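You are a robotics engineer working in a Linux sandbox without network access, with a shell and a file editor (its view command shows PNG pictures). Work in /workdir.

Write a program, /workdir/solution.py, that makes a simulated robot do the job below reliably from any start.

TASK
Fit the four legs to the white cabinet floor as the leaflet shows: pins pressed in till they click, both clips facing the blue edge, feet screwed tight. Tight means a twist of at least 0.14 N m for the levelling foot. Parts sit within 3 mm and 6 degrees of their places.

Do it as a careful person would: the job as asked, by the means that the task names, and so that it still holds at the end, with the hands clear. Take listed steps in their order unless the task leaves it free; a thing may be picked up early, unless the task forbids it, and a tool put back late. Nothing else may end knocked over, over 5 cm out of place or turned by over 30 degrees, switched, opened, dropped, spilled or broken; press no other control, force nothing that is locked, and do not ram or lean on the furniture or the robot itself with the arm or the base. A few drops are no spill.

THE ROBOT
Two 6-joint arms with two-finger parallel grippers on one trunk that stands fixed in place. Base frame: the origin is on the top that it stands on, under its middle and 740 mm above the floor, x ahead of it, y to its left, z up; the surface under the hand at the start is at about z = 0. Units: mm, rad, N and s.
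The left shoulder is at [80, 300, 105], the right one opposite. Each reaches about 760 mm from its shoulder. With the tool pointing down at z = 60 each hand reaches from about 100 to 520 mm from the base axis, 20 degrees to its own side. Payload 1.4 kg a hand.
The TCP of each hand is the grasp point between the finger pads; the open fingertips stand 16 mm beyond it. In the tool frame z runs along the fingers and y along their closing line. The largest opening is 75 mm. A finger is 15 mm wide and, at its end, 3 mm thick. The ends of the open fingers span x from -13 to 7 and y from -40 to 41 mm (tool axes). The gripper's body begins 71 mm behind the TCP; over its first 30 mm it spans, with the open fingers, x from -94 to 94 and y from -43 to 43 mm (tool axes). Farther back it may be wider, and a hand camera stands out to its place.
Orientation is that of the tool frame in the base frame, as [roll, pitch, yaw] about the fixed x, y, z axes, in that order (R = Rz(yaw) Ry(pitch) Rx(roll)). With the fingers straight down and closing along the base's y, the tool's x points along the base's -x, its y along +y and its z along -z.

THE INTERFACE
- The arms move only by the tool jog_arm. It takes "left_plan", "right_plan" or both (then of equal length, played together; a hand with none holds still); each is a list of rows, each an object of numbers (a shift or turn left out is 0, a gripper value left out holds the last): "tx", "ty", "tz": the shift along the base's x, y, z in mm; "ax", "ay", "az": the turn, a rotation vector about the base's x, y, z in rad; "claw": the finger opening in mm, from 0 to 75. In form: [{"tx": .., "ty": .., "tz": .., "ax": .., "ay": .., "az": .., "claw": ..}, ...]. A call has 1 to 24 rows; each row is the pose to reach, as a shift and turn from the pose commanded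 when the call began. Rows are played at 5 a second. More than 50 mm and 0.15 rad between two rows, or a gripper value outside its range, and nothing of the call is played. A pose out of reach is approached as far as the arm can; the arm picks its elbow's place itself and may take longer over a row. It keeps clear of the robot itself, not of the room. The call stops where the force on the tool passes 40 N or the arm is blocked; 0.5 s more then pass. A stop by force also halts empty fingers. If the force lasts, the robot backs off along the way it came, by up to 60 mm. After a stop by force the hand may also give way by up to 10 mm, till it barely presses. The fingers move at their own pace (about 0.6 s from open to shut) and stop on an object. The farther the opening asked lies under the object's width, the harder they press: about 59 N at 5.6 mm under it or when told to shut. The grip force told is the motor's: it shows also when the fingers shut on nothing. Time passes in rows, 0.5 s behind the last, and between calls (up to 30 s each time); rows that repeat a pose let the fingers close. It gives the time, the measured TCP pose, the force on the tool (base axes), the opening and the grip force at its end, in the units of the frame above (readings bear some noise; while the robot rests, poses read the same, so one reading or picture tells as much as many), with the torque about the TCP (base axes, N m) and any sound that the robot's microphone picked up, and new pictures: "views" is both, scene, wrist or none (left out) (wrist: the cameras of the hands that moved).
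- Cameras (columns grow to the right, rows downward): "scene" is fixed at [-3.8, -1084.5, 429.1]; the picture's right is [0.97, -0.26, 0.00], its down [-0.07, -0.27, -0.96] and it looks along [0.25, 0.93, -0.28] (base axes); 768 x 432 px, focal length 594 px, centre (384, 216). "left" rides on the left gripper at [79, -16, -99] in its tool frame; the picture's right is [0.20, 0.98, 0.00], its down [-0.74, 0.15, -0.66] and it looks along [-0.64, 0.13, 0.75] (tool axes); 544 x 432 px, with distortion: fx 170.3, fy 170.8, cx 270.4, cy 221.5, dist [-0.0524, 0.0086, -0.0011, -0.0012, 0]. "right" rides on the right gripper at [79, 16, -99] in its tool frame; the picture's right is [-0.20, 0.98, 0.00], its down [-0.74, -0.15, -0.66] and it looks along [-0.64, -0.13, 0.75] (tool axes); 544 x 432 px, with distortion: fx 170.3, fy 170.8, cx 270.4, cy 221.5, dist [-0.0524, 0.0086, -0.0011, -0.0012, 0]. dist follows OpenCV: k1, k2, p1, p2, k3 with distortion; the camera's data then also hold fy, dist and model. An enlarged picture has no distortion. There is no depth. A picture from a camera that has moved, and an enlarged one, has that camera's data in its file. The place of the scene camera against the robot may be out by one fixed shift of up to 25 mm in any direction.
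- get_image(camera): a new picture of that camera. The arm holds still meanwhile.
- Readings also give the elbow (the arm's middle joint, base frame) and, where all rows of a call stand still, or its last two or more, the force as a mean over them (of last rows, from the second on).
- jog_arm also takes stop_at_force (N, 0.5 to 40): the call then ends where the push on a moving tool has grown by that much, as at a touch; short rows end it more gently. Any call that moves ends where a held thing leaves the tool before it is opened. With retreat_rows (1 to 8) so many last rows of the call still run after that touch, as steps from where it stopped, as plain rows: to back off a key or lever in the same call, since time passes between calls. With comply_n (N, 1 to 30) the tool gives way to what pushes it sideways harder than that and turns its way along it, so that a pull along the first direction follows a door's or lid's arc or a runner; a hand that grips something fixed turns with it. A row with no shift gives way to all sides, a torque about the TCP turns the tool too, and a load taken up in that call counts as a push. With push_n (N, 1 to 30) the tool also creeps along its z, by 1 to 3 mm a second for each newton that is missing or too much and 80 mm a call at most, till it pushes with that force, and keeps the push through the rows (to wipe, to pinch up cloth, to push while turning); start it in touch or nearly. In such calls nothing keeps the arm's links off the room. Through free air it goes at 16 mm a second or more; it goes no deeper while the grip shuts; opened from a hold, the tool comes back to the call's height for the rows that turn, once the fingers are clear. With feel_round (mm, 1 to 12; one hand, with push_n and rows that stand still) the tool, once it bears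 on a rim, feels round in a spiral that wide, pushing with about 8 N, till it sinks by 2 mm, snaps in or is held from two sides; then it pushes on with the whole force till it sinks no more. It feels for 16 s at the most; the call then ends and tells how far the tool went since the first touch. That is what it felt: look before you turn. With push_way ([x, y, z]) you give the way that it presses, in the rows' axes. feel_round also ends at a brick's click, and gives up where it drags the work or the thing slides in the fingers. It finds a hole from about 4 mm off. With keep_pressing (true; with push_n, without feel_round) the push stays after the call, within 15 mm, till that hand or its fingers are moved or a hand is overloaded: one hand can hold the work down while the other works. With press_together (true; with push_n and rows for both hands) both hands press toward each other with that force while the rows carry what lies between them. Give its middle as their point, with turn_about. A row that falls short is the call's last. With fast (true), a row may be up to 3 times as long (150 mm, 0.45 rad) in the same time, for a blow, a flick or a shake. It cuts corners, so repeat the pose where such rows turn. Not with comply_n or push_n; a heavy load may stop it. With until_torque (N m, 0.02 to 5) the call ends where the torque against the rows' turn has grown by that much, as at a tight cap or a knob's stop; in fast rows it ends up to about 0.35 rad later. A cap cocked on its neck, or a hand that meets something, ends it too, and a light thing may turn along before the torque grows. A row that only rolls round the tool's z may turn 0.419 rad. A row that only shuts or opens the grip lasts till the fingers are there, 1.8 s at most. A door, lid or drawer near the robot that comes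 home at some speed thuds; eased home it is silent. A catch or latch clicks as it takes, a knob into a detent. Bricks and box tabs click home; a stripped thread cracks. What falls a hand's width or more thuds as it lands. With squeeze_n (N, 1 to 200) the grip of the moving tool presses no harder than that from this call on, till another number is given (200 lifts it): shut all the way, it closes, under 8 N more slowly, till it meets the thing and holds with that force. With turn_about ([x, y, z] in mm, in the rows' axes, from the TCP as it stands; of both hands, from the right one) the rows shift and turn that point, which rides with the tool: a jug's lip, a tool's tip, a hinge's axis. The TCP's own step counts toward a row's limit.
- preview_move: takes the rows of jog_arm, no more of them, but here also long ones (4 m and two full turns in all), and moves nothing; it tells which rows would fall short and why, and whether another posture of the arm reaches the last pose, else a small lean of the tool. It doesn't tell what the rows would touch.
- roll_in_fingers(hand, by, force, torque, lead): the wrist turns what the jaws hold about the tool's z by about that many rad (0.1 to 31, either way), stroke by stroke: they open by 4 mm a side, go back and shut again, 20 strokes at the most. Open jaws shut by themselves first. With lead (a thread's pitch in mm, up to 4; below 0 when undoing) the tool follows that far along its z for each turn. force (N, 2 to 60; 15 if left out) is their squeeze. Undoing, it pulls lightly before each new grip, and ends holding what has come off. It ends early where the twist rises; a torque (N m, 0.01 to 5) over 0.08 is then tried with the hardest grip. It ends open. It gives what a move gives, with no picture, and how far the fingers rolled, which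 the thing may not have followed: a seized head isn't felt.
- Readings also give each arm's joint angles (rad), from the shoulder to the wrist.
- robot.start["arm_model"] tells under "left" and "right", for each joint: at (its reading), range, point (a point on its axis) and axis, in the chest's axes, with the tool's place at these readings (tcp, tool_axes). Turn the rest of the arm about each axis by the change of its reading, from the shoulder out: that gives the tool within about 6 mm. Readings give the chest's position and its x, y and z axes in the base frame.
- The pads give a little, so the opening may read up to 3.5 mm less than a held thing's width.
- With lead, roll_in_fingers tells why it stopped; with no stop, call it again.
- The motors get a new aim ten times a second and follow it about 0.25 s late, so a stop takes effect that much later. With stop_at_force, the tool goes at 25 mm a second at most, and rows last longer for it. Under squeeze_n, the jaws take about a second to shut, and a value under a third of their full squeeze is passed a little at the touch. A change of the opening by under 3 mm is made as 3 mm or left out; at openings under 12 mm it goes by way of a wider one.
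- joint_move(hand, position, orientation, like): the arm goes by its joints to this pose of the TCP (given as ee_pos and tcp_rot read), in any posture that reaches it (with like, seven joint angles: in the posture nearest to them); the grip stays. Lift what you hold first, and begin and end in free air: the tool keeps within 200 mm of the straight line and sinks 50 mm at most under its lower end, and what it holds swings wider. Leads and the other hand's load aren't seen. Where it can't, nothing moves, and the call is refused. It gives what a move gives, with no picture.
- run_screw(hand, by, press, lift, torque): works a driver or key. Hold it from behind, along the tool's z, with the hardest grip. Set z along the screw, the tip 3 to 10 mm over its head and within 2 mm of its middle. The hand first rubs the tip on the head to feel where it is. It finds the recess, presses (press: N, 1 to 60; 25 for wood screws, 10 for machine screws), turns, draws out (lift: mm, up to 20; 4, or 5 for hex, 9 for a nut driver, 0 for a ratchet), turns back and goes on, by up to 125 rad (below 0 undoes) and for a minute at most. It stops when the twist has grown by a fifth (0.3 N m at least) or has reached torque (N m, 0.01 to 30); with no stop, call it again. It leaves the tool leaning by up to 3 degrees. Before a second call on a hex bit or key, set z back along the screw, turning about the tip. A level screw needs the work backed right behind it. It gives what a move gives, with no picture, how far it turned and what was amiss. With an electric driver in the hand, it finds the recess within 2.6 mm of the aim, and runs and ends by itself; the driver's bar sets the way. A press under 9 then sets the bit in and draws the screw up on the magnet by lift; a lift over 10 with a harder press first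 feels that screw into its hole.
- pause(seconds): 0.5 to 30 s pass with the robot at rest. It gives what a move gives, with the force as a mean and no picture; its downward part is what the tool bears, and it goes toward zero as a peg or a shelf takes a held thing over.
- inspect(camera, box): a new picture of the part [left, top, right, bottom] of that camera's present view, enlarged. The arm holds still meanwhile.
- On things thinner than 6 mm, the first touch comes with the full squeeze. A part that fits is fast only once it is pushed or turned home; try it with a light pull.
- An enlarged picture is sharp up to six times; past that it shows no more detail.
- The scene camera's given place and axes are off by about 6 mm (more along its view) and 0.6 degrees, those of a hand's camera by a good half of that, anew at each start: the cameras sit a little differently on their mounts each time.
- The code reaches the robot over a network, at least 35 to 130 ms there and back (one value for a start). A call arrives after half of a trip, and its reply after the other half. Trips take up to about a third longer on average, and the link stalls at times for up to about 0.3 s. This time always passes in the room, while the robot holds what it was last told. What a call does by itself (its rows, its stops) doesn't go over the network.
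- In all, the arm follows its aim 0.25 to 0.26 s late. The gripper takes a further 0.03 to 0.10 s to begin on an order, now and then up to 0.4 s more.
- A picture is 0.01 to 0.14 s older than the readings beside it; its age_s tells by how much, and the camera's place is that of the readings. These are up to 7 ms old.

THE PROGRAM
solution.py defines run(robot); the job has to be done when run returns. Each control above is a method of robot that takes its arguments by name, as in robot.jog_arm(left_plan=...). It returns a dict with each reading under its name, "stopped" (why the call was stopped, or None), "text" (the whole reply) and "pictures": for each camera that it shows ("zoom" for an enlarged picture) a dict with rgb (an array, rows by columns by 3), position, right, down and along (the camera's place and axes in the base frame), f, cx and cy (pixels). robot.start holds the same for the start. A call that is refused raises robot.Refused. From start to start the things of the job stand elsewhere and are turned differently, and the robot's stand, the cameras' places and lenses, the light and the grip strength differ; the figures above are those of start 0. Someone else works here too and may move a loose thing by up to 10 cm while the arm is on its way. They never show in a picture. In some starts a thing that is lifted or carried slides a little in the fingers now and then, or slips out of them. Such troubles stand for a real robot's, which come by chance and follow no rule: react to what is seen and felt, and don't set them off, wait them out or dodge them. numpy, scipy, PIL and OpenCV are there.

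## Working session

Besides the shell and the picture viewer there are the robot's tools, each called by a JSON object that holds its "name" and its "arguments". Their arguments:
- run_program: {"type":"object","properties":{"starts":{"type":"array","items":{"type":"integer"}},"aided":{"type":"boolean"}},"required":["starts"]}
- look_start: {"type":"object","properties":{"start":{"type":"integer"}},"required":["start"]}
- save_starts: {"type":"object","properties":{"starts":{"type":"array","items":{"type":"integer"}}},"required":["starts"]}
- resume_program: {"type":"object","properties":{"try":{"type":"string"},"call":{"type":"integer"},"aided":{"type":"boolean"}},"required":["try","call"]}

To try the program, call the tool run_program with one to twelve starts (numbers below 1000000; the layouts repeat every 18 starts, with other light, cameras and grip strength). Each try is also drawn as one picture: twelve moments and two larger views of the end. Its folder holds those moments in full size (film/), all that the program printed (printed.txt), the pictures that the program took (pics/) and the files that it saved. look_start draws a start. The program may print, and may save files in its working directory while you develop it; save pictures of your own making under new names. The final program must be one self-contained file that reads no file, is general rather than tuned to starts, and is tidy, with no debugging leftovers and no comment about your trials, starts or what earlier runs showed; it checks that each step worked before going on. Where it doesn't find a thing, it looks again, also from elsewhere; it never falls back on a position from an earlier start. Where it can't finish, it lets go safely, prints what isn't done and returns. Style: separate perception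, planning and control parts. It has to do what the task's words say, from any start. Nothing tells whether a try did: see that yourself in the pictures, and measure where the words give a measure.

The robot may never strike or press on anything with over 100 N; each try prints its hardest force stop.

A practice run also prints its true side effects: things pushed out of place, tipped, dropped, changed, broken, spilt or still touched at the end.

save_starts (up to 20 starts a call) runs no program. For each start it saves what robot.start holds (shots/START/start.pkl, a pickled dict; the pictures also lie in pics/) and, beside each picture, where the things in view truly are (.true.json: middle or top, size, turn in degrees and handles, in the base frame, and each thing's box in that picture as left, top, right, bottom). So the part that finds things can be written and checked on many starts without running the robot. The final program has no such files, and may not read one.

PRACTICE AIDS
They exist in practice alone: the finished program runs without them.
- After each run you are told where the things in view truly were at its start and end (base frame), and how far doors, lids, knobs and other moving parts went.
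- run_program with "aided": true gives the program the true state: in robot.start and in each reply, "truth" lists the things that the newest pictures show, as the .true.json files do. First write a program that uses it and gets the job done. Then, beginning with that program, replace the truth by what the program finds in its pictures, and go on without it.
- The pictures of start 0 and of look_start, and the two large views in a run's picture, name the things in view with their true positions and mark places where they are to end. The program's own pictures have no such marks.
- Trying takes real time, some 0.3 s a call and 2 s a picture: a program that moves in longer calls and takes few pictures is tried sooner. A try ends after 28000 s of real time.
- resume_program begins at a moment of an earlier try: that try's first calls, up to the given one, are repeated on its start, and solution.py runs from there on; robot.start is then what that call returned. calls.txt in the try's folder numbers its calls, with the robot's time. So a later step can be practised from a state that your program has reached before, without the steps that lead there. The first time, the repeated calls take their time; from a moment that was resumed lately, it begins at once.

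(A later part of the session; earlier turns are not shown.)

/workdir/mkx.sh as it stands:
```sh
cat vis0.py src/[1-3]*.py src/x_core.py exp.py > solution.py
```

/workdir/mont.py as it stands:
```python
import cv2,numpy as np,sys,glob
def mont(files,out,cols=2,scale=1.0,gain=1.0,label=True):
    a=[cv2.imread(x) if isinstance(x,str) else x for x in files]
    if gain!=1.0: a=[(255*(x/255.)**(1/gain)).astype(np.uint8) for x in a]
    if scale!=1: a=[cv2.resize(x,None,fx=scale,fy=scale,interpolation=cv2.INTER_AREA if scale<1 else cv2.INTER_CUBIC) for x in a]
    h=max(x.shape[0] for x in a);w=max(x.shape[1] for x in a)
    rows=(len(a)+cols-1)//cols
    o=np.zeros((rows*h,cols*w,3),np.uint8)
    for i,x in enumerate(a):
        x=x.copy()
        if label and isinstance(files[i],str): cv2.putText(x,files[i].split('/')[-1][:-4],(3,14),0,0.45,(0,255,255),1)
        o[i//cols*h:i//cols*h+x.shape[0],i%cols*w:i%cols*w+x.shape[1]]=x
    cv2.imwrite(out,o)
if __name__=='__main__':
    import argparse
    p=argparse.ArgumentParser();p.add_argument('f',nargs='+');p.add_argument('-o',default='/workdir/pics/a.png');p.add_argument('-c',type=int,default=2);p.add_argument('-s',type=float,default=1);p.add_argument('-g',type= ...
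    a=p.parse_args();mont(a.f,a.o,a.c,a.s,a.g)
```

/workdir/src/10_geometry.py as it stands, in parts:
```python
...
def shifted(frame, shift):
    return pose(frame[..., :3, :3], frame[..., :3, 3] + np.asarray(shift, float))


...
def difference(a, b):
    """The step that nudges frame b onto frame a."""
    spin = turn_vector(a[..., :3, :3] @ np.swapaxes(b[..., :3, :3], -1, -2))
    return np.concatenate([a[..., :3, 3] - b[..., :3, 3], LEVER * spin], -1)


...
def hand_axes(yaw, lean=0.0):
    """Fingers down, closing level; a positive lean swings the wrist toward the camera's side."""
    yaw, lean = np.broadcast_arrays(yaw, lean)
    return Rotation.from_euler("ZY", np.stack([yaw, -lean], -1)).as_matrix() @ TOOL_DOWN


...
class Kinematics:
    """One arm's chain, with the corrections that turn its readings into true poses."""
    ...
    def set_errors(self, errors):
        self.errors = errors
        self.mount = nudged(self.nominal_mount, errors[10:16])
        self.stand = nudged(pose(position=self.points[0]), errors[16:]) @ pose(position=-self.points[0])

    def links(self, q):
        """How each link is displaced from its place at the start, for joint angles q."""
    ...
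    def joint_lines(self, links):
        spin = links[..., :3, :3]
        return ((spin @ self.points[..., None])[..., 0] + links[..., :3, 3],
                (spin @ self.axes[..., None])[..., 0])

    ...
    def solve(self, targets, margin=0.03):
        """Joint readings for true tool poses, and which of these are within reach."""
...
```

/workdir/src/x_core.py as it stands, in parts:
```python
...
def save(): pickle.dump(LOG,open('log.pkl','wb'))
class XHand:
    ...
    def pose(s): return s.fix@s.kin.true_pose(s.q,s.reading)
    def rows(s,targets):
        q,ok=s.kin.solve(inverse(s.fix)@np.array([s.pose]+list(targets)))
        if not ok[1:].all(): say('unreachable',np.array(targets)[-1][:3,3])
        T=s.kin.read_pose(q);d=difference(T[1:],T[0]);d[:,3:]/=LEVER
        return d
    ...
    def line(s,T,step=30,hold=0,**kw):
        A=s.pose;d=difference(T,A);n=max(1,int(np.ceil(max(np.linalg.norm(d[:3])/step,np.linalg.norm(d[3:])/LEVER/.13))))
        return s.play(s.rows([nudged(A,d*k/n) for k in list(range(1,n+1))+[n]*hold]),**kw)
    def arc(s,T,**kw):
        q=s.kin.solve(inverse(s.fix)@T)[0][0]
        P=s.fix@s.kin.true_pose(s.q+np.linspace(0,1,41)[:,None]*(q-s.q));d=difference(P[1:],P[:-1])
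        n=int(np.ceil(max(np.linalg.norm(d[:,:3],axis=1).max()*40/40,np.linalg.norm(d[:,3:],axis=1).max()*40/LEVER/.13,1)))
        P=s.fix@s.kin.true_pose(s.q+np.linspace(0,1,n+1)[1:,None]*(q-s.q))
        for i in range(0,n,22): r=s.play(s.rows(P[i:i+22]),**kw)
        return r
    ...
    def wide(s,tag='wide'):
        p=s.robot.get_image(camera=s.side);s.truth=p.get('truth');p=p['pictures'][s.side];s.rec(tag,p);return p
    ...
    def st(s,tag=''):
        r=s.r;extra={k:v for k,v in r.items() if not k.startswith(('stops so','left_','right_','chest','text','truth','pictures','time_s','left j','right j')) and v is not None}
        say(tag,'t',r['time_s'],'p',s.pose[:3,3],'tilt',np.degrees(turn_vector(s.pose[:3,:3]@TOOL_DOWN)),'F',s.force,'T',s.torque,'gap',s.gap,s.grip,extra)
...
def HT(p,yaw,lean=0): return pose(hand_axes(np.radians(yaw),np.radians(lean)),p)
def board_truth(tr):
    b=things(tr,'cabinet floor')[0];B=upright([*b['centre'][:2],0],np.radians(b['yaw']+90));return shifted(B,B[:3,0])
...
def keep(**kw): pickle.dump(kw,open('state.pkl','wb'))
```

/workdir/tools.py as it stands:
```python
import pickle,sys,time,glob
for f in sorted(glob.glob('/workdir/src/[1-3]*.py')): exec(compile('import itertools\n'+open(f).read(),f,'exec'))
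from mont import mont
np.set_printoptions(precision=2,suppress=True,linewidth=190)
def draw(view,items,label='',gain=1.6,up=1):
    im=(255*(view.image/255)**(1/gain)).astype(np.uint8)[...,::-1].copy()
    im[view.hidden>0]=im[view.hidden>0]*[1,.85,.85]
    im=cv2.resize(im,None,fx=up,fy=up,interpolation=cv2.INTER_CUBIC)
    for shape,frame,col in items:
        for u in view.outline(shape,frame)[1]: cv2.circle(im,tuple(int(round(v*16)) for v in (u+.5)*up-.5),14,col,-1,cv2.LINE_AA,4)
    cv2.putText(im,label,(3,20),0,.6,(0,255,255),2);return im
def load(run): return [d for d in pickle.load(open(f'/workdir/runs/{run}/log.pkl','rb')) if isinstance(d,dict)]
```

```bash
cd /workdir; cat > an8.py <<'E'
from tools import *
D=pickle.load(open('runs/019_start10/log.pkl','rb'));s0=pickle.load(open('shots/10/start.pkl','rb'))
k=Kinematics(s0,'left');k.set_errors(np.zeros(22))
X=[];Y=[]
for i,d in enumerate(D):
    qc=k.solve(d['C'])[0][0];qa=k.solve(d['reading'])[0][0]
    p,a=k.joint_lines(k.links(qa));J=np.c_[np.cross(a,d['reading'][:3,3]-p)/1000,a]
    tau=-J@np.r_[d['F'],d['T']];X.append(qc-qa);Y.append(tau)
    if i<36 or i>72: print(i,'cmd-act',difference(d['C'],d['reading']),'F',d['F'],'dq',np.degrees(qc-qa),'tau',tau,d['stopped'] or '')
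X=np.array(X);Y=np.array(Y)
for j in range(6):
    A=np.c_[X[:,j],np.ones(len(X))];c=np.linalg.lstsq(A,Y[:,j],rcond=None)[0];c2=np.linalg.lstsq(np.c_[Y[:,j],np.ones(len(X))],X[:,j],rcond=None)[0];print(j,c,1/c2[0],(A@c-Y[:,j]).std(),Y[:,j].std())
E
python3 an8.py
```

```text
0 cmd-act [-0.2  -0.1  -1.5  -0.    1.    0.44] F [-1.6  0.2 -0.9] dq [-0.    0.21  0.1  -0.02 -0.    0.12] tau [ 0.09 -0.24 -0.52 -0.33 -0.03 -0.02] 
1 cmd-act [-0.8   0.7  -1.1   0.45 -0.73  0.39] F [5.3 2.  1.6] dq [-0.11 -0.36  0.75 -0.63  0.07 -0.  ] tau [ 0.23  0.57  1.67  1.18 -0.11 -0.02] 
2 cmd-act [-0.6   0.7  -2.8  -0.25  0.97  0.39] F [0.6 0.8 1.3] dq [-0.13  0.32  0.21 -0.24  0.01 -0.02] tau [ 0.2   0.45  0.47  0.11 -0.12  0.04] 
3 cmd-act [-0.4   0.9  -3.4  -0.25  0.97  0.79] F [0.5 0.5 1. ] dq [-0.16  0.41  0.21 -0.33  0.01  0.06] tau [ 0.1   0.36  0.37  0.09 -0.08  0.04] 
4 cmd-act [-0.4   0.8  -2.7  -0.25  0.97  0.79] F [-0.5 -0.3  0.9] dq [-0.15  0.39  0.09 -0.19  0.01  0.08] tau [-0.05  0.24 -0.01 -0.2   0.   -0.01] 
5 cmd-act [-0.6   0.5  -6.8  -0.23  1.79  0.59] F [2.8 0.5 5.9] dq [-0.08  0.78  0.49 -0.75  0.08  0.09] tau [-0.13  2.21  2.08  0.46  0.03  0.02] 
6 cmd-act [ -0.6    0.   -12.3   -0.23   1.79   0.39] F [3.3 1.5 9.2] dq [-0.    1.08  1.31 -1.88  0.08  0.11] tau [ 0.18  3.3   2.91  0.44 -0.1   0.04] 
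7 cmd-act [ -1.1    0.8  -17.7   -0.66   1.92   0.59] F [ 4.3  1.3 12.2] dq [-0.19  1.44  2.03 -2.9  -0.03 -0.02] tau [-0.02  4.33  3.76  0.5  -0.08  0.06] 
8 cmd-act [ -0.9    0.5  -23.4   -0.86   3.1    0.59] F [ 3.6  1.  13.7] dq [-0.12  2.19  2.29 -3.56  0.    0.05] tau [ 0.01  4.8   3.88  0.3  -0.   -0.01] 
9 cmd-act [ -0.8    0.4  -28.9   -1.04   4.08   0.58] F [ 3.4  0.4 15. ] dq [-0.09  2.89  2.57 -4.25  0.03  0.07] tau [-0.19  5.24  4.08  0.2   0.07 -0.02] 
10 cmd-act [ -0.9    1.1  -34.7   -1.83   6.38   1.18] F [ 3.3  2.3 16.7] dq [-0.23  4.03  2.31 -4.44 -0.01  0.11] tau [ 0.43  5.8   4.57  0.25 -0.24  0.11] 
11 cmd-act [ -0.7    0.5  -39.9   -1.84   6.38   0.78] F [ 0.1 -0.2 21. ] dq [-0.13  4.47  2.87 -5.44 -0.01  0.1 ] tau [-0.13  7.02  4.37 -0.75 -0.02  0.04] 
12 cmd-act [  5.     1.   -39.8   -1.04   4.08   0.58] F [-2.8  0.  17.2] dq [ 0.05  4.96  1.87 -5.63  0.03  0.21] tau [ 0.29  5.6   2.75 -1.28 -0.1   0.01] 
13 cmd-act [ -5.8   -0.7  -40.3   -3.23  10.8    0.35] F [ 2.4  0.5 20.7] dq [-0.16  4.69  2.94 -4.39 -0.05 -0.06] tau [-0.11  7.03  5.09 -0.11 -0.09  0.05] 
14 cmd-act [  0.1    4.4  -40.    -1.13   6.91   0.39] F [-1.9 -1.9 18.7] dq [-0.52  4.95  2.15 -5.11  0.24 -0.41] tau [-0.4   6.17  3.26 -1.15  0.13 -0.12] 
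15 cmd-act [ -0.8   -4.1  -39.9   -3.08   7.58  -0.05] F [-1.2  0.2 18.2] dq [ 0.42  4.61  2.75 -5.03 -0.28  0.42] tau [ 0.2   6.06  3.53 -0.83 -0.07  0.01] 
16 cmd-act [  0.1   -0.1  -34.6   -3.02   7.18  -0.44] F [-2.8 -2.5 14. ] dq [-0.09  4.45  1.69 -3.93 -0.28 -0.21] tau [-0.53  4.42  1.89 -1.3   0.15 -0.12] 
17 cmd-act [ -0.4   -0.1  -45.4   -3.02   7.18  -0.44] F [-2.7 -0.9 22. ] dq [-0.11  5.27  3.   -6.06 -0.28 -0.23] tau [-0.05  7.2   3.78 -1.39 -0.05 -0.  ] 
18 cmd-act [ -0.6    1.3  -40.1   -1.02   6.59   0.35] F [ 1.  -0.8 20.1] dq [-0.14  4.57  2.81 -5.49  0.19 -0.04] tau [-0.37  6.73  4.43 -0.52  0.07 -0.  ] 
19 cmd-act [ -0.3   -0.9  -39.9   -5.07   6.15  -0.09] F [-2.2 -1.3 16.8] dq [-0.26  4.65  2.6  -5.13 -0.89 -0.28] tau [-0.18  5.47  2.73 -1.21  0.04 -0.1 ] 
20 cmd-act [ -1.2    0.4  -39.7   -1.91   8.65   0.04] F [-1.  -0.1 17.6] dq [-0.05  4.9   2.15 -4.51  0.13 -0.03] tau [ 0.07  5.85  3.25 -1.   -0.08  0.01] 
21 cmd-act [ -0.3    0.2  -40.7   -3.44   5.44   0.67] F [ 3.4  1.1 21.9] dq [-0.28  4.53  3.09 -5.85 -0.53 -0.06] tau [-0.02  7.25  5.55 -0.01 -0.12  0.09] 
22 cmd-act [ -0.2   -0.6  -40.2   -3.38   7.24   1.55] F [ 2.1  0.9 18.3] dq [-0.12  4.87  2.38 -4.99 -0.36  0.33] tau [ 0.02  6.2   4.43 -0.18 -0.03  0.1 ] 
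23 cmd-act [ -0.7    0.6  -40.    -2.24   6.97  -2.44] F [ 0.4  0.6 17.4] dq [-0.08  4.65  2.65 -5.21 -0.11 -0.77] tau [ 0.25  5.87  3.81 -0.47 -0.13 -0.06] 
24 cmd-act [ -0.3   -0.6  -40.    -2.72   6.84   1.76] F [-1.  -0.8 18.7] dq [-0.07  4.69  2.59 -5.18 -0.21  0.44] tau [-0.2   6.07  3.45 -1.04 -0.03  0.01] 
25 cmd-act [-0.7   0.3  -3.6  -1.11  2.24  1.78] F [-5.  -0.7 -1.9] dq [-0.18  0.72 -0.14  0.13 -0.13  0.33] tau [ 0.23 -0.86 -1.77 -1.07 -0.13  0.04] 
26 cmd-act [-1.    0.1  -0.6  -0.81  0.47  1.39] F [3.8 1.  0.3] dq [-0.17 -0.01  0.18  0.02 -0.19  0.22] tau [-0.06  0.28  1.16  1.02 -0.04  0.04] 
27 cmd-act [ 1.2  -0.3   0.8   0.55 -1.39  0.63] F [2.9 1.5 1.3] dq [ 0.14 -0.23 -0.01 -0.19  0.04  0.32] tau [ 0.18  0.28  1.12  0.64 -0.08 -0.01] 
28 cmd-act [ 2.   -0.7  -0.7   0.11  0.3   0.03] F [3.7 1.3 0.3] dq [ 0.3   0.49 -0.34 -0.08  0.05  0.31] tau [ 0.16  0.23  1.26  0.86 -0.01 -0.09] 
29 cmd-act [ 1.7  -0.3  -0.8   0.11  0.3   0.43] F [-0.7 -0.2  0.6] dq [ 0.18  0.45 -0.27 -0.11  0.05  0.31] tau [-0.01  0.04 -0.15 -0.23  0.01  0.01] 
30 cmd-act [ 0.9  -1.2  -1.8  -0.13  0.81  0.03] F [-3.1 -0.7  1.1] dq [ 0.32  0.49 -0.05 -0.21  0.03  0.33] tau [-0.01 -0.02 -0.86 -0.82 -0.02  0.06] 
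31 cmd-act [ 0.8  -0.7  -7.3  -0.13  0.81  0.43] F [0.1 1.1 6.9] dq [ 0.2   0.98  0.79 -1.54  0.03  0.32] tau [ 0.24  1.49  1.54 -0.12 -0.04  0.03] 
32 cmd-act [  1.2   -1.7  -13.1    0.02   1.82  -0.37] F [ 0.4  0.2 11.3] dq [ 0.53  1.84  1.34 -2.68  0.15  0.42] tau [ 0.04  2.39  2.42 -0.27  0.25 -0.02] 
33 cmd-act [  0.5   -0.4  -18.4    0.03   1.82   0.43] F [ 1.1  2.4 18.1] dq [ 0.19  2.29  2.19 -3.98  0.15  0.32] tau [ 0.5   3.98  4.27 -0.12  0.2   0.02] 
34 cmd-act [  0.6   -0.6  -24.     0.03   1.82   0.43] F [ 0.7  2.6 21.6] dq [ 0.24  2.92  2.94 -5.36  0.15  0.37] tau [ 0.66  4.86  5.04 -0.14  0.17 -0.06] 
35 cmd-act [  6.6   -0.4  -23.9    0.6   -0.09   0.23] F [-5.   0.6 21.1] dq [ 0.55  3.59  2.07 -5.73  0.16  0.62] tau [ 0.36  4.23  2.77 -1.71  0.23  0.16] 
73 cmd-act [ 0.    1.2  -2.    0.65  0.73  1.42] F [0.1 0.8 2.3] dq [-0.08  0.31  0.07 -0.18  0.31  0.22] tau [ 0.28  0.69  0.65  0.1  -0.1   0.02] 
74 cmd-act [ 0.5   1.4  -2.4   0.65  0.73  1.42] F [-0.1  0.6  3.1] dq [-0.11  0.46  0.01 -0.26  0.29  0.19] tau [ 0.16  0.91  0.79  0.07 -0.07  0.07] 
75 cmd-act [ 0.4   0.8  -7.6   0.65  1.53  1.42] F [-0.1  0.4  6.3] dq [-0.    1.05  0.54 -1.16  0.34  0.29] tau [ 0.11  2.    1.78  0.31 -0.    0.02] 
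76 cmd-act [  0.4    1.1  -13.1    0.65   1.53   1.42] F [ 1.3  0.6 10.3] dq [-0.06  1.55  1.33 -2.44  0.32  0.24] tau [ 0.19  3.31  3.33  0.79 -0.05  0.02] 
77 cmd-act [  0.4    0.6  -18.6    0.3    2.73   1.26] F [-2.   0.  14.5] dq [-0.03  2.34  1.69 -3.25  0.22  0.26] tau [-0.    4.44  3.48  0.26  0.09 -0.04] 
78 cmd-act [  0.7    1.3  -24.2    0.3    3.93   1.46] F [-3.6  1.5 18.4] dq [-0.15  3.24  1.98 -4.09  0.19  0.21] tau [ 0.51  5.62  4.15  0.17 -0.2   0.05] 
79 cmd-act [  0.7    0.8  -29.7    0.3    4.13   1.26] F [-4.9  1.6 20.2] dq [-0.06  3.87  2.61 -5.3   0.2   0.23] tau [ 0.52  6.06  4.2  -0.07 -0.24  0.09] 
80 cmd-act [  6.4    1.1  -29.3    0.29   2.33   1.25] F [-10.3  -0.1  19.9] dq [-0.12  4.59  1.74 -5.66  0.18  0.18] tau [-0.04  5.68  2.37 -1.34  0.05 -0.03] 
81 cmd-act [ -4.8    0.   -30.     0.3    8.33   0.86] F [-5.  -0.8 19.1] dq [ 0.07  3.7   2.62 -3.94  0.22  0.25] tau [-0.25  5.6   3.83 -0.15  0.08 -0.04] 
82 cmd-act [  1.     4.6  -29.7    1.92   6.53   1.65] F [-9.5 -1.9 19.8] dq [-0.47  4.46  1.75 -4.35  0.52 -0.25] tau [-0.64  5.74  2.73 -1.    0.3  -0.08] 
83 cmd-act [  0.8   -3.7  -29.7   -2.25   5.94  -0.18] F [-9.5  1.6 18.5] dq [ 0.3   4.29  1.99 -4.59 -0.5   0.52] tau [ 0.43  5.23  2.23 -1.19 -0.2   0.16] 
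84 cmd-act [  1.     0.   -24.3   -1.53   5.94   0.57] F [-5.3 -2.  14.8] dq [-0.22  3.74  1.27 -3.31 -0.42  0.14] tau [-0.66  4.25  2.47 -0.5   0.28 -0.11] 
85 cmd-act [  0.8   -0.1  -35.2   -1.     5.94   0.23] F [-9.8 -0.8 23.4] dq [-0.13  4.91  2.67 -5.88 -0.29  0.07] tau [-0.24  6.75  3.54 -0.99  0.06 -0.05] 
86 cmd-act [  0.8    2.2  -29.7    2.59   5.99   1.44] F [-6.2 -1.  17.1] dq [ 0.01  4.32  1.97 -4.56  0.81  0.08] tau [-0.45  4.9   2.82 -0.59  0.16  0.05] 
87 cmd-act [  0.7   -0.7  -29.9   -1.84   5.82   0.71] F [-7.5  0.5 17.8] dq [-0.11  4.26  2.1  -4.7  -0.39  0.3 ] tau [ 0.23  5.04  2.6  -0.86 -0.03 -0.05] 
88 cmd-act [ -0.3    0.8  -29.1    1.22   6.13   0.83] F [-3.8  0.1 19.1] dq [ 0.06  3.94  2.1  -4.28  0.44  0.14] tau [ 0.01  5.81  4.1  -0.05  0.09 -0.02] 
89 cmd-act [  1.2    0.8  -30.4    0.82   4.33   1.16] F [-7.1  0.2 21.9] dq [ 0.02  4.23  2.54 -5.53  0.37  0.2 ] tau [ 0.    6.37  4.11 -0.29  0.02  0.05] 
90 cmd-act [  0.6    1.2  -29.7    0.14   6.75   1.11] F [-10.3   0.9  18.2] dq [-0.17  4.42  1.78 -4.27  0.09  0.12] tau [ 0.18  5.16  1.98 -1.3  -0.05  0.14] 
91 cmd-act [  0.     0.2  -30.    -1.23   6.4   -0.63] F [-6.1 -1.6 18. ] dq [-0.24  4.25  2.08 -4.49 -0.5  -0.23] tau [-0.51  5.23  3.15 -0.49  0.21 -0.1 ] 
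92 cmd-act [  0.     0.5  -29.9   -0.63   5.94   0.81] F [-9.1  0.4 17. ] dq [-0.16  4.14  2.22 -4.65 -0.14  0.14] tau [ 0.02  4.78  1.92 -1.2  -0.    0.11] 
93 cmd-act [ 1.    1.3  -2.6   0.11  2.13  1.17] F [-2.3  0.3 -0.4] dq [-0.18  0.88 -0.53  0.25  0.09  0.12] tau [ 0.11 -0.2  -0.8  -0.51 -0.03 -0.  ] 
94 cmd-act [ 1.6   0.5   3.5   0.11 -1.47 -0.07] F [-2.8 -0.4 -1.2] dq [-0.08 -0.17 -0.52  0.27 -0.01 -0.1 ] tau [-0.11 -0.45 -1.16 -0.71  0.06 -0.05] 
0 [56.58  0.05] 98.78955791440154 0.2817546041004969 0.43103873959467087
1 [75.04  0.05] 84.01378410387986 0.759309440183184 2.3233371589747946
2 [81.61  0.2 ] 93.75997446319161 0.6634905875760208 1.8430921062923724
3 [8.95 0.06] 30.378603297158186 0.5266827704106368 0.6271075366075987
4 [ 5.6  -0.02] 95.2451338082184 0.1740160834672827 0.17936521642010253
5 [ 8.62 -0.01] 15.286020238597867 0.060331381566125025 0.09132753218309782
```

```bash
cd /workdir
cat mont.py; python3 - <<'E'
from tools import *
ims=[]
for i in range(18):
    im=cv2.imread(f'shots/{i}/pics/000_left.png');cv2.putText(im,str(i),(5,40),0,1.4,(0,255,255),3);ims.append(im)
mont(ims,'pics/a.png',6,.55)
E
grep -h -o "stopped in row.*" runs/017_start10/out.txt | head -1; python3 - <<'E'
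import json
for i in range(18):
    T={}
    for c in ('scene','left','right'):
        for x in json.load(open(f'/workdir/shots/{i}/pics/000_{c}.true.json'))['things']: T[x['name'],tuple(x['centre'])]=x
    s=''
    for n in ('cabinet floor','leg socket','locking pin','leg tube','toe kick clip','levelling foot'):
        s+=' |'+n.split()[-1][:3]+' '+' '.join(f"{k[1][0]:.0f},{k[1][1]:.0f}"+(f"@{x['yaw']+90:.0f}" if n=='cabinet floor' else '') for k,x in sorted(T.items()) if k[0]==n)
    print(i,s, set(k[0] for k in T)-{'cabinet floor','leg socket','locking pin','leg tube','toe kick clip','levelling foot'} or '')
E
```

```text
import cv2,numpy as np,sys,glob
def mont(files,out,cols=2,scale=1.0,gain=1.0,label=True):
    a=[cv2.imread(x) if isinstance(x,str) else x for x in files]
    if gain!=1.0: a=[(255*(x/255.)**(1/gain)).astype(np.uint8) for x in a]
    if scale!=1: a=[cv2.resize(x,None,fx=scale,fy=scale,interpolation=cv2.INTER_AREA if scale<1 else cv2.INTER_CUBIC) for x in a]
    h=max(x.shape[0] for x in a);w=max(x.shape[1] for x in a)
    rows=(len(a)+cols-1)//cols
    o=np.zeros((rows*h,cols*w,3),np.uint8)
    for i,x in enumerate(a):
        x=x.copy()
        if label and isinstance(files[i],str): cv2.putText(x,files[i].split('/')[-1][:-4],(3,14),0,0.45,(0,255,255),1)
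        o[i//cols*h:i//cols*h+x.shape[0],i%cols*w:i%cols*w+x.shape[1]]=x
    cv2.imwrite(out,o)
if __name__=='__main__':
    import argparse
    p=argparse.ArgumentParser();p.add_argument('f',nargs='+');p.add_argument('-o',default='/workdir/pics/a.png');p.add_argument('-c',type=int,default=2);p.add_argument('-s',type=float,default=1);p.add_argument('-g',type=float,default=1)
    a=p.parse_args();mont(a.f,a.o,a.c,a.s,a.g)
stopped in row 3 (left hand): the torque grew by the amount asked; the commanded pose is n
0  |flo 307,57@0 |soc 287,235 292,356 |pin 195,-254 195,-208 195,-162 195,-116 |tub 362,368 371,272 423,324 430,234 |cli 253,-272 258,-152 |foo 346,-265 346,-141 422,-142 
1  |flo 262,300@0 |soc 55,469 135,561 226,510 |pin 145,42 145,88 145,134 |tub 303,545 315,491 321,601 445,613 |cli 212,120 217,34 |foo 301,-2 303,120 373,118 
2  |flo 292,420@1 |soc 43,568 59,483 177,704 246,626 |pin 145,188 145,234 |tub 315,611 352,735 388,597 447,671 |cli 204,227 218,160 |foo 296,158 302,239 386,221 
3  |flo 315,376@0 |soc 120,520 293,563 302,656 |pin 195,92 195,138 195,184 |tub 373,572 376,638 430,564 497,670 |cli 268,28 285,158 |foo 343,28 359,185 436,144 
4  |flo 296,358@2 |soc 101,461 132,628 238,560 256,645 |pin 195,92 195,138 195,184 |tub 367,671 368,578 440,617 447,550 |cli 270,85 272,177 |foo 342,63 356,169 
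5  |flo 273,64@3 |soc 181,268 208,358 298,348 301,266 |pin  |tub 379,338 383,278 435,371 444,282 |cli 272,-148 318,-274 |foo 348,-198 359,-126 452,-238 454,-151 {'pressure gauge'}
6  |flo 316,366@4 |soc 96,473 114,611 |pin 195,46 195,92 195,138 195,184 |tub 351,552 358,615 416,673 433,584 |cli 254,62 263,139 |foo 338,56 356,146 425,177 
7  |flo 316,260@0 |soc 143,445 221,500 291,560 292,470 |pin 195,84 |tub 372,539 380,450 436,445 544,467 |cli 256,-56 |foo 345,77 348,-18 422,-14 {'knurled nut'}
8  |flo 313,369@1 |soc 91,520 108,600 |pin 195,46 195,92 195,138 195,184 |tub 366,569 378,651 484,563 563,578 |cli 275,44 276,189 |foo 356,53 356,155 425,154 
9  |flo 316,162@-8 |soc 150,371 156,459 247,438 290,367 |pin 195,-108 195,-62 195,-16 |tub 366,463 372,372 445,468 452,368 |cli 260,-143 265,-35 |foo 343,-44 346,-124 
10  |flo 300,365@4 |soc 100,457 118,608 205,565 283,557 |pin 195,92 195,138 195,184 |tub 370,541 385,632 429,556 445,639 |cli 259,52 264,143 |foo 342,160 351,65 
11  |flo 316,367@6 |soc 99,484 178,665 262,576 303,656 |pin 195,92 195,138 195,184 |tub 357,570 370,662 471,564 549,579 |cli 264,32 295,167 |foo 341,77 365,173 
12  |flo 286,256@-1 |soc 99,451 170,450 251,449 261,541 |pin 195,-8 195,38 195,84 |tub 352,497 433,429 492,447 567,469 |cli 267,-61 274,71 |foo 344,-26 359,66 
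13  |flo 288,58@-4 |soc 206,353 216,262 282,356 289,250 |pin 195,-116 |tub 354,266 367,330 440,301 443,240 |cli 257,-241 277,-143 |foo 344,-244 359,-155 419,-269 444,-157 
14  |flo 287,259@-6 |soc 86,463 171,465 232,564 269,469 |pin 195,-8 195,38 195,84 |tub 358,462 380,561 433,453 521,524 |cli 257,-53 279,41 |foo 341,-59 357,47 
15  |flo 310,263@-8 |soc 104,451 222,475 288,557 310,462 |pin 195,-8 195,38 195,84 |tub 371,461 390,535 442,491 481,572 |cli 264,-48 276,72 |foo 347,-66 349,48 
16  |flo 305,68@6 |soc 287,266 295,342 |pin 195,-254 195,-208 195,-162 195,-116 |tub 361,292 443,280 501,221 528,327 |cli 256,-144 276,-248 |foo 346,-155 348,-273 432,-125 
17  |flo 283,308@-2 |soc 45,454 96,567 192,603 |pin 145,42 145,88 145,134 |tub 308,528 312,601 385,515 397,598 |cli 222,129 225,44 |foo 312,-14 312,99 440,100 
```

View /workdir/pics/a.png

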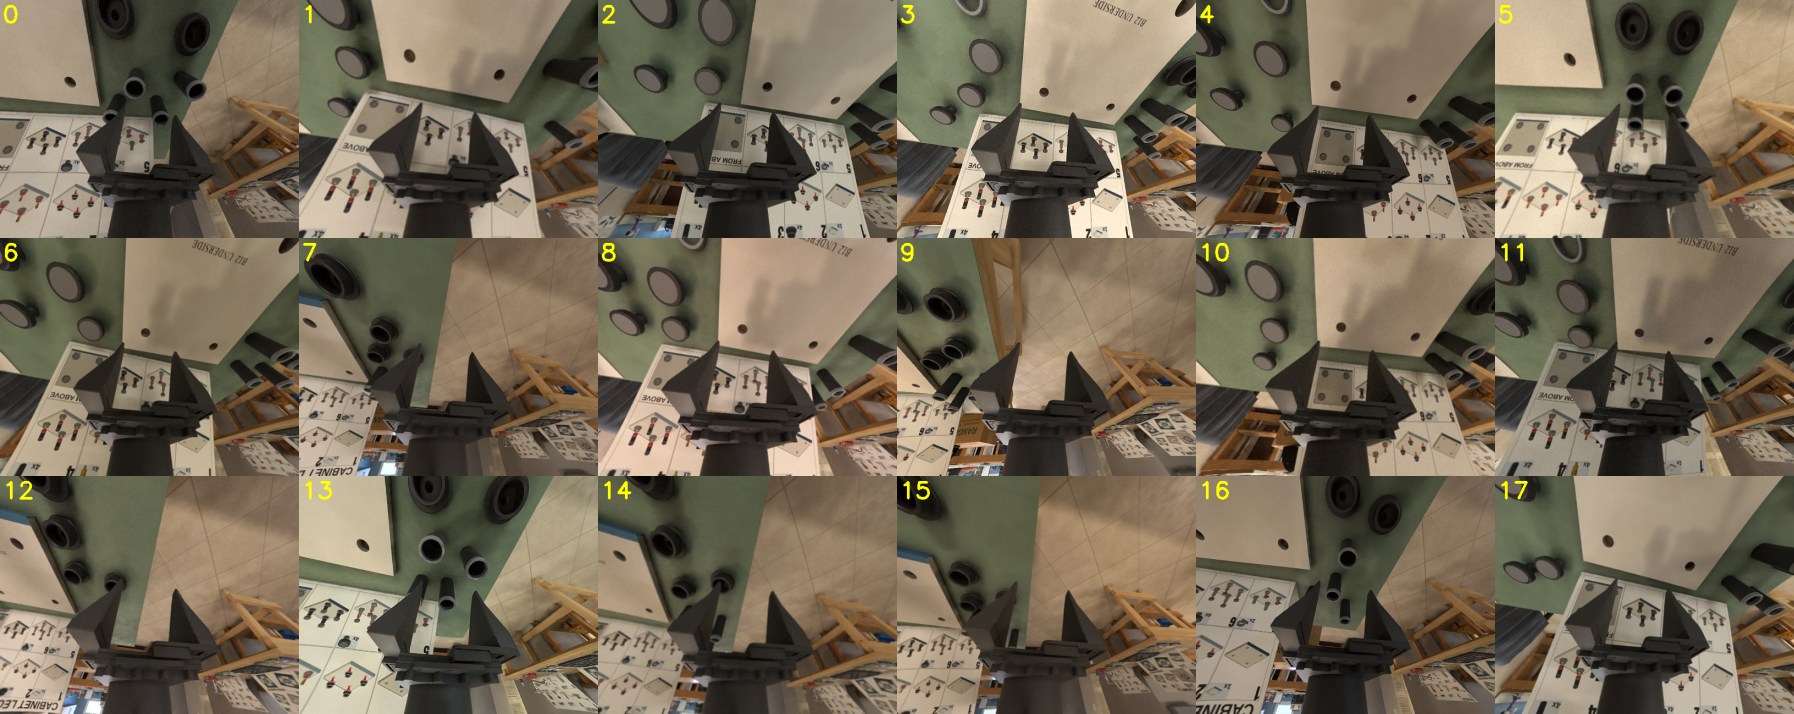

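```bash
cd /workdir; cat > t5.py <<'E'
from tools import *
s0=pickle.load(open('shots/16/start.pkl','rb'));k=Kinematics(s0,'left');print(np.degrees(k.limits),np.degrees(k.home),k.points)
for lean in (0,10,20,30,40):
    for z in (130,160,200,240,280):
        r=np.arange(60,640,10);T=pose(hand_axes(0*r,np.radians(lean)),np.c_[60+r,300+0*r,z+0*r]);ok=k.solve(T,.08)[1]
        print(lean,z,(r[ok].min(),r[ok].max()) if ok.any() else None,end=' | ')
    print()
E
python3 t5.py; python3 - <<'E'
import pickle
s0=pickle.load(open('/workdir/shots/16/start.pkl','rb'));print([k for k in s0]); print(s0['text'][:1500])
E
```

```text
[[-148.  173.]
 [ -88.  118.]
 [   2.  175.]
 [ -88.   88.]
 [   2.  178.]
 [-118.  118.]] [ 0.4  25.78 72.53 83.66 89.52  0.43] [[ 59.8 300.1  64.1]
 [ 79.8 299.9 105. ]
 [194.6 299.1 342.8]
 [445.7 297.4 366.7]
 [482.6 297.2 291.4]
 [442.  297.2 257.5]]
0 130 (np.int64(110), np.int64(340)) | 0 160 (np.int64(210), np.int64(240)) | 0 200 None | 0 240 None | 0 280 None | 
10 130 (np.int64(80), np.int64(430)) | 10 160 (np.int64(120), np.int64(390)) | 10 200 (np.int64(250), np.int64(270)) | 10 240 None | 10 280 None | 
20 130 (np.int64(70), np.int64(500)) | 20 160 (np.int64(90), np.int64(470)) | 20 200 (np.int64(140), np.int64(430)) | 20 240 (np.int64(240), np.int64(330)) | 20 280 None | 
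30 130 (np.int64(60), np.int64(540)) | 30 160 (np.int64(80), np.int64(520)) | 30 200 (np.int64(100), np.int64(490)) | 30 240 (np.int64(150), np.int64(460)) | 30 280 (np.int64(220), np.int64(380)) | 
40 130 (np.int64(80), np.int64(590)) | 40 160 (np.int64(80), np.int64(570)) | 40 200 (np.int64(80), np.int64(550)) | 40 240 (np.int64(100), np.int64(510)) | 40 280 (np.int64(140), np.int64(470)) | 
['stopped', 'text', 'time_s', 'left_ee_pos', 'left_tcp_rot', 'left_contact_force', 'left_wrist_torque', 'left_finger_gap', 'left_finger_force', 'left_joint angles', 'left_elbow', 'right_ee_pos', 'right_tcp_rot', 'right_contact_force', 'right_wrist_torque', 'right_finger_gap', 'right_finger_force', 'right_joint angles', 'right_elbow', 'chest position', 'chest axes', 'pictures', 'arm_model']
time_s: 0.0
left_ee_pos: [393.8, 296.3, 127.9]
left_tcp_rot: [-3.133, -0.035, -3.141]
left_contact_force: [0.2, -0.5, 0.6]
left_wrist_torque: [-0.01, 0.02, -0.04]
left_finger_gap: 74.9
left_finger_force: 0.0
left_joint angles: [0.007, 0.45, 0.0, 1.265, 1.461, 1.562, 0.007]
left_elbow: [195.0, 299.0, 343.2]
right_ee_pos: [396.8, -295.9, 126.7]
right_tcp_rot: [3.133, -0.035, -3.14]
right_contact_force: [1.2, -0.3, 0.8]
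right_wrist_torque: [0.01, 0.01, 0.03]
right_finger_gap: 74.9
right_finger_force: 0.0
right_joint angles: [0.007, 0.464, 0.0, 1.251, 1.461, 1.562, 0.005]
right_elbow: [198.1, -299.0, 341.0]
chest position: [-0.2, 0.1, 105.0]
chest axes: [[1.0, 0.0, 0.0], [0.0, 1.0, 0.0], [0.0, 0.0, 1.0]]
```

```bash
cd /workdir; cat > exp.py <<'E'
def polar(H,az,r,z,yaw,lean): a=np.radians(az);return HT([*(H.kin.base+r*np.array([np.cos(a),np.sin(a)])),z],az+yaw,lean)
def run(robot):
    tr=robot.start['truth'];B=board_truth(tr);keep(B=B,tr=tr)
    try:
      for side in ('left','right') if B[1,3]<100 else ('left',):
        H=XHand(robot,side);sg=H.kin.sign;az0=np.degrees(H.q[0])
        H.line(shifted(H.pose,[0,0,15]));H.arc(polar(H,az0,300,170,0,15))
        for az in (90,45,0,-45) if side=='left' else (0,45):
            H.arc(polar(H,az,190,200,0,20));H.st(f'survey {az}');H.wide('survey')
        b=B[:3,3];base=np.r_[H.kin.base,0]
        for dx,dy,z,yaw,lean in ((-30,40,140,0,10),(-40,30,120,70,0),(-40,30,120,-70,0),(0,0,130,0,25),(-60,100,125,0,-5)):
            p=b+[dx,dy*sg,z];az=np.degrees(np.arctan2(*(p-base)[1::-1]));T=HT(p,az+yaw,lean)
            while not H.kin.solve(T)[1][0] and lean<40: lean+=5;T=HT(p,az+yaw,lean)
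            H.arc(T);H.st('cal');H.wide('cal')
        H.arc(polar(H,50*sg,230,200,0,20))
      if B[1,3]>290:
        H.arc(polar(H,0,260,160,0,15));rng=np.random.default_rng(0);D=[]
        while len(D)<400:
            a=(rng.uniform(-20,20),rng.uniform(70,200),rng.uniform(15,220),rng.uniform(-115,115),rng.uniform(-15,45));T=polar(H,*a)
            q,ok=H.kin.solve(T)
            if not ok[0]: continue
            d=H.rows([T])[0];r=robot.preview_move(left_plan=[dict(zip(('tx','ty','tz','ax','ay','az'),map(float,d)))]);D.append((a,q[0],r['text']))
        pickle.dump(D,open('prev.pkl','wb'))
    finally: save()
E
sh mkx.sh
```

```text
(no output)
```

{"name": "run_program", "arguments": {"starts": [16,17,12], "aided": true}}

```text
start 16: the program ran to its end; ended at 53 s after 38 calls; force stops 0; side effects: none; picture: runs/020_start16/film.png
truly, at the start (base frame, mm): cabinet floor middle [305.0, 68.0, 9.0], turned -84.0 degrees; leg tube middle [361.0, 292.0, 40.0], turned -92.0 degrees; toe kick clip middle [256.0, -144.0, 7.0], turned -87.0 degrees; leg tube middle [501.0, 221.0, 40.0], turned -88.0 degrees; toe kick clip middle [276.0, -248.0, 7.0], turned -83.0 degrees; leg socket middle [287.0, 266.0, 18.0], turned -94.0 degrees; leg tube middle [443.0, 280.0, 40.0], turned -91.0 degrees; leg socket middle [295.0, 342.0, 18.0], turned -108.0 degrees; leg tube middle [528.0, 327.0, 40.0], turned -99.0 degrees; locking pin middle [195.0, -116.0, 27.0], turned -90.0 degrees; levelling foot middle [346.0, -155.0, 19.0], turned -89.0 degrees; locking pin middle [195.0, -162.0, 27.0], turned -90.0 degrees; levelling foot middle [348.0, -273.0, 19.0], turned -96.0 degrees; locking pin middle [195.0, -208.0, 27.0], turned -90.0 degrees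; levelling foot middle [432.0, -125.0, 19.0], turned -83.0 degrees; locking pin middle [195.0, -254.0, 27.0], turned -90.0 degrees
truly, at the end (base frame, mm): cabinet floor middle [305.0, 68.0, 9.0], turned -84.0 degrees; leg socket middle [199.0, 274.0, 18.0], turned -91.0 degrees; leg tube middle [361.0, 292.0, 40.0], turned -92.0 degrees; toe kick clip middle [256.0, -144.0, 7.0], turned -87.0 degrees; leg socket middle [199.0, 365.0, 18.0], turned -97.0 degrees; leg tube middle [501.0, 221.0, 40.0], turned -88.0 degrees; toe kick clip middle [276.0, -248.0, 7.0], turned -83.0 degrees; leg socket middle [287.0, 266.0, 18.0], turned -94.0 degrees; leg tube middle [443.0, 280.0, 40.0], turned -91.0 degrees; leg socket middle [295.0, 342.0, 18.0], turned -108.0 degrees; leg tube middle [528.0, 327.0, 40.0], turned -99.0 degrees; locking pin middle [195.0, -116.0, 27.0], turned -90.0 degrees; levelling foot middle [346.0, -155.0, 19.0], turned -89.0 degrees; locking pin middle [195.0, -162.0, 27.0], turned -90.0 degrees; levelling foot middle [348.0, -273.0, 19.0], turned -96.0 degrees; locking pin middle [195.0, -208.0, 27.0], turned -90.0 degrees

start 17: the program ran to its end; ended at 54 s after 422 calls; force stops 0; side effects: none; picture: runs/020_start17/film.png
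truly, at the start (base frame, mm): cabinet floor middle [283.0, 308.0, 9.0], turned -92.0 degrees; leg socket middle [45.0, 454.0, 18.0], turned -90.0 degrees; leg tube middle [308.0, 528.0, 40.0], turned -68.0 degrees; toe kick clip middle [222.0, 129.0, 7.0], turned -87.0 degrees; leg socket middle [96.0, 567.0, 18.0], turned -110.0 degrees; leg tube middle [312.0, 601.0, 40.0], turned -104.0 degrees; toe kick clip middle [225.0, 44.0, 7.0], turned -63.0 degrees; leg tube middle [385.0, 515.0, 40.0], turned -98.0 degrees; leg socket middle [192.0, 603.0, 18.0], turned -85.0 degrees; leg tube middle [397.0, 598.0, 40.0], turned -95.0 degrees; locking pin middle [145.0, 134.0, 27.0], turned -90.0 degrees; levelling foot middle [312.0, 99.0, 19.0], turned -103.0 degrees; locking pin middle [145.0, 88.0, 27.0], turned -90.0 degrees; levelling foot middle [312.0, -14.0, 19.0], turned -103.0 degrees; locking pin middle [145.0, 42.0, 27.0], turned -90.0 degrees; levelling foot middle [440.0, 100.0, 19.0], turned -78.0 degrees
truly, at the end (base frame, mm): cabinet floor middle [283.0, 308.0, 9.0], turned -92.0 degrees; leg socket middle [45.0, 454.0, 18.0], turned -90.0 degrees; leg tube middle [308.0, 528.0, 40.0], turned -68.0 degrees; toe kick clip middle [222.0, 129.0, 7.0], turned -87.0 degrees; leg socket middle [96.0, 567.0, 18.0], turned -110.0 degrees; leg tube middle [312.0, 601.0, 40.0], turned -104.0 degrees; toe kick clip middle [225.0, 44.0, 7.0], turned -63.0 degrees; leg socket middle [191.0, 510.0, 18.0], turned -111.0 degrees; leg tube middle [385.0, 515.0, 40.0], turned -98.0 degrees; leg socket middle [192.0, 603.0, 18.0], turned -85.0 degrees; leg tube middle [397.0, 598.0, 40.0], turned -95.0 degrees; locking pin middle [145.0, 134.0, 27.0], turned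 -90.0 degrees; levelling foot middle [312.0, 99.0, 19.0], turned -103.0 degrees; locking pin middle [145.0, 88.0, 27.0], turned -90.0 degrees; levelling foot middle [312.0, -14.0, 19.0], turned -103.0 degrees; locking pin middle [145.0, 42.0, 27.0], turned -90.0 degrees

start 12: the program ran to its end; ended at 32 s after 21 calls; force stops 0; side effects: none; picture: runs/020_start12/film.png
truly, at the start (base frame, mm): cabinet floor middle [286.0, 256.0, 9.0], turned -91.0 degrees; leg socket middle [170.0, 450.0, 18.0], turned -90.0 degrees; leg tube middle [352.0, 497.0, 40.0], turned -91.0 degrees; toe kick clip middle [274.0, 71.0, 7.0], turned -92.0 degrees; leg socket middle [99.0, 451.0, 18.0], turned -96.0 degrees; leg tube middle [492.0, 447.0, 40.0], turned -100.0 degrees; toe kick clip middle [267.0, -61.0, 7.0], turned -97.0 degrees; leg socket middle [251.0, 449.0, 18.0], turned -107.0 degrees; leg tube middle [433.0, 429.0, 40.0], turned -108.0 degrees; leg socket middle [261.0, 541.0, 18.0], turned -98.0 degrees; leg tube middle [567.0, 469.0, 40.0], turned -71.0 degrees; locking pin middle [195.0, 84.0, 27.0], turned -90.0 degrees; levelling foot middle [359.0, 66.0, 19.0], turned -76.0 degrees; locking pin middle [195.0, 38.0, 27.0], turned -90.0 degrees; levelling foot middle [344.0, -26.0, 19.0], turned -89.0 degrees; locking pin middle [195.0, -8.0, 27.0], turned -90.0 degrees
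truly, at the end (base frame, mm): cabinet floor middle [286.0, 256.0, 9.0], turned -91.0 degrees; leg socket middle [170.0, 450.0, 18.0], turned -90.0 degrees; leg tube middle [352.0, 497.0, 40.0], turned -91.0 degrees; toe kick clip middle [274.0, 71.0, 7.0], turned -92.0 degrees; leg socket middle [99.0, 451.0, 18.0], turned -96.0 degrees; leg tube middle [492.0, 447.0, 40.0], turned -100.0 degrees; toe kick clip middle [267.0, -61.0, 7.0], turned -97.0 degrees; leg socket middle [251.0, 449.0, 18.0], turned -107.0 degrees; leg tube middle [433.0, 429.0, 40.0], turned -108.0 degrees; leg socket middle [261.0, 541.0, 18.0], turned -98.0 degrees; leg tube middle [567.0, 469.0, 40.0], turned -71.0 degrees; locking pin middle [195.0, 84.0, 27.0], turned -90.0 degrees; levelling foot middle [359.0, 66.0, 19.0], turned -76.0 degrees; locking pin middle [195.0, 38.0, 27.0], turned -90.0 degrees; levelling foot middle [344.0, -26.0, 19.0], turned -89.0 degrees; locking pin middle [195.0, -8.0, 27.0], turned -90.0 degrees
```

```bash
cd /workdir; grep -h -v "{}" runs/020_start*/out.txt; python3 - <<'E'
from tools import *
import re,collections
D=pickle.load(open('runs/020_start17/prev.pkl','rb'))
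c=collections.Counter(re.sub(r'-?[\d.]+','#',t)[:330] for a,q,t in D)
for k,v in c.most_common(8): print(v,k)
ims=[]
for r in ('020_start16','020_start17','020_start12'):
    L=load(r);ims+=[d['pic']['rgb'][...,::-1] for d in L if d['tag']=='survey'][:4]
mont(ims,'pics/a.png',4,.85)
E
```

```text
unreachable [392.1  296.32 143.37]
unreachable [ 395.12 -295.92  142.17]
297 every row is in reach
63 left hand would fall short: row # (row #: the arm would meet the robot's body; short by # mm and # rad; no clear posture reaches the last pose from here; it does with the tool turned by [#, #, #] rad about the base axes)
39 left hand would fall short: row # (row #: the arm would meet the robot's body; short by # mm and # rad; no clear posture reaches the last pose from here)
1 left hand would fall short: row # (row #: the arm would meet the robot's body; short by # mm and # rad; another posture of the arm reaches the last pose)
```

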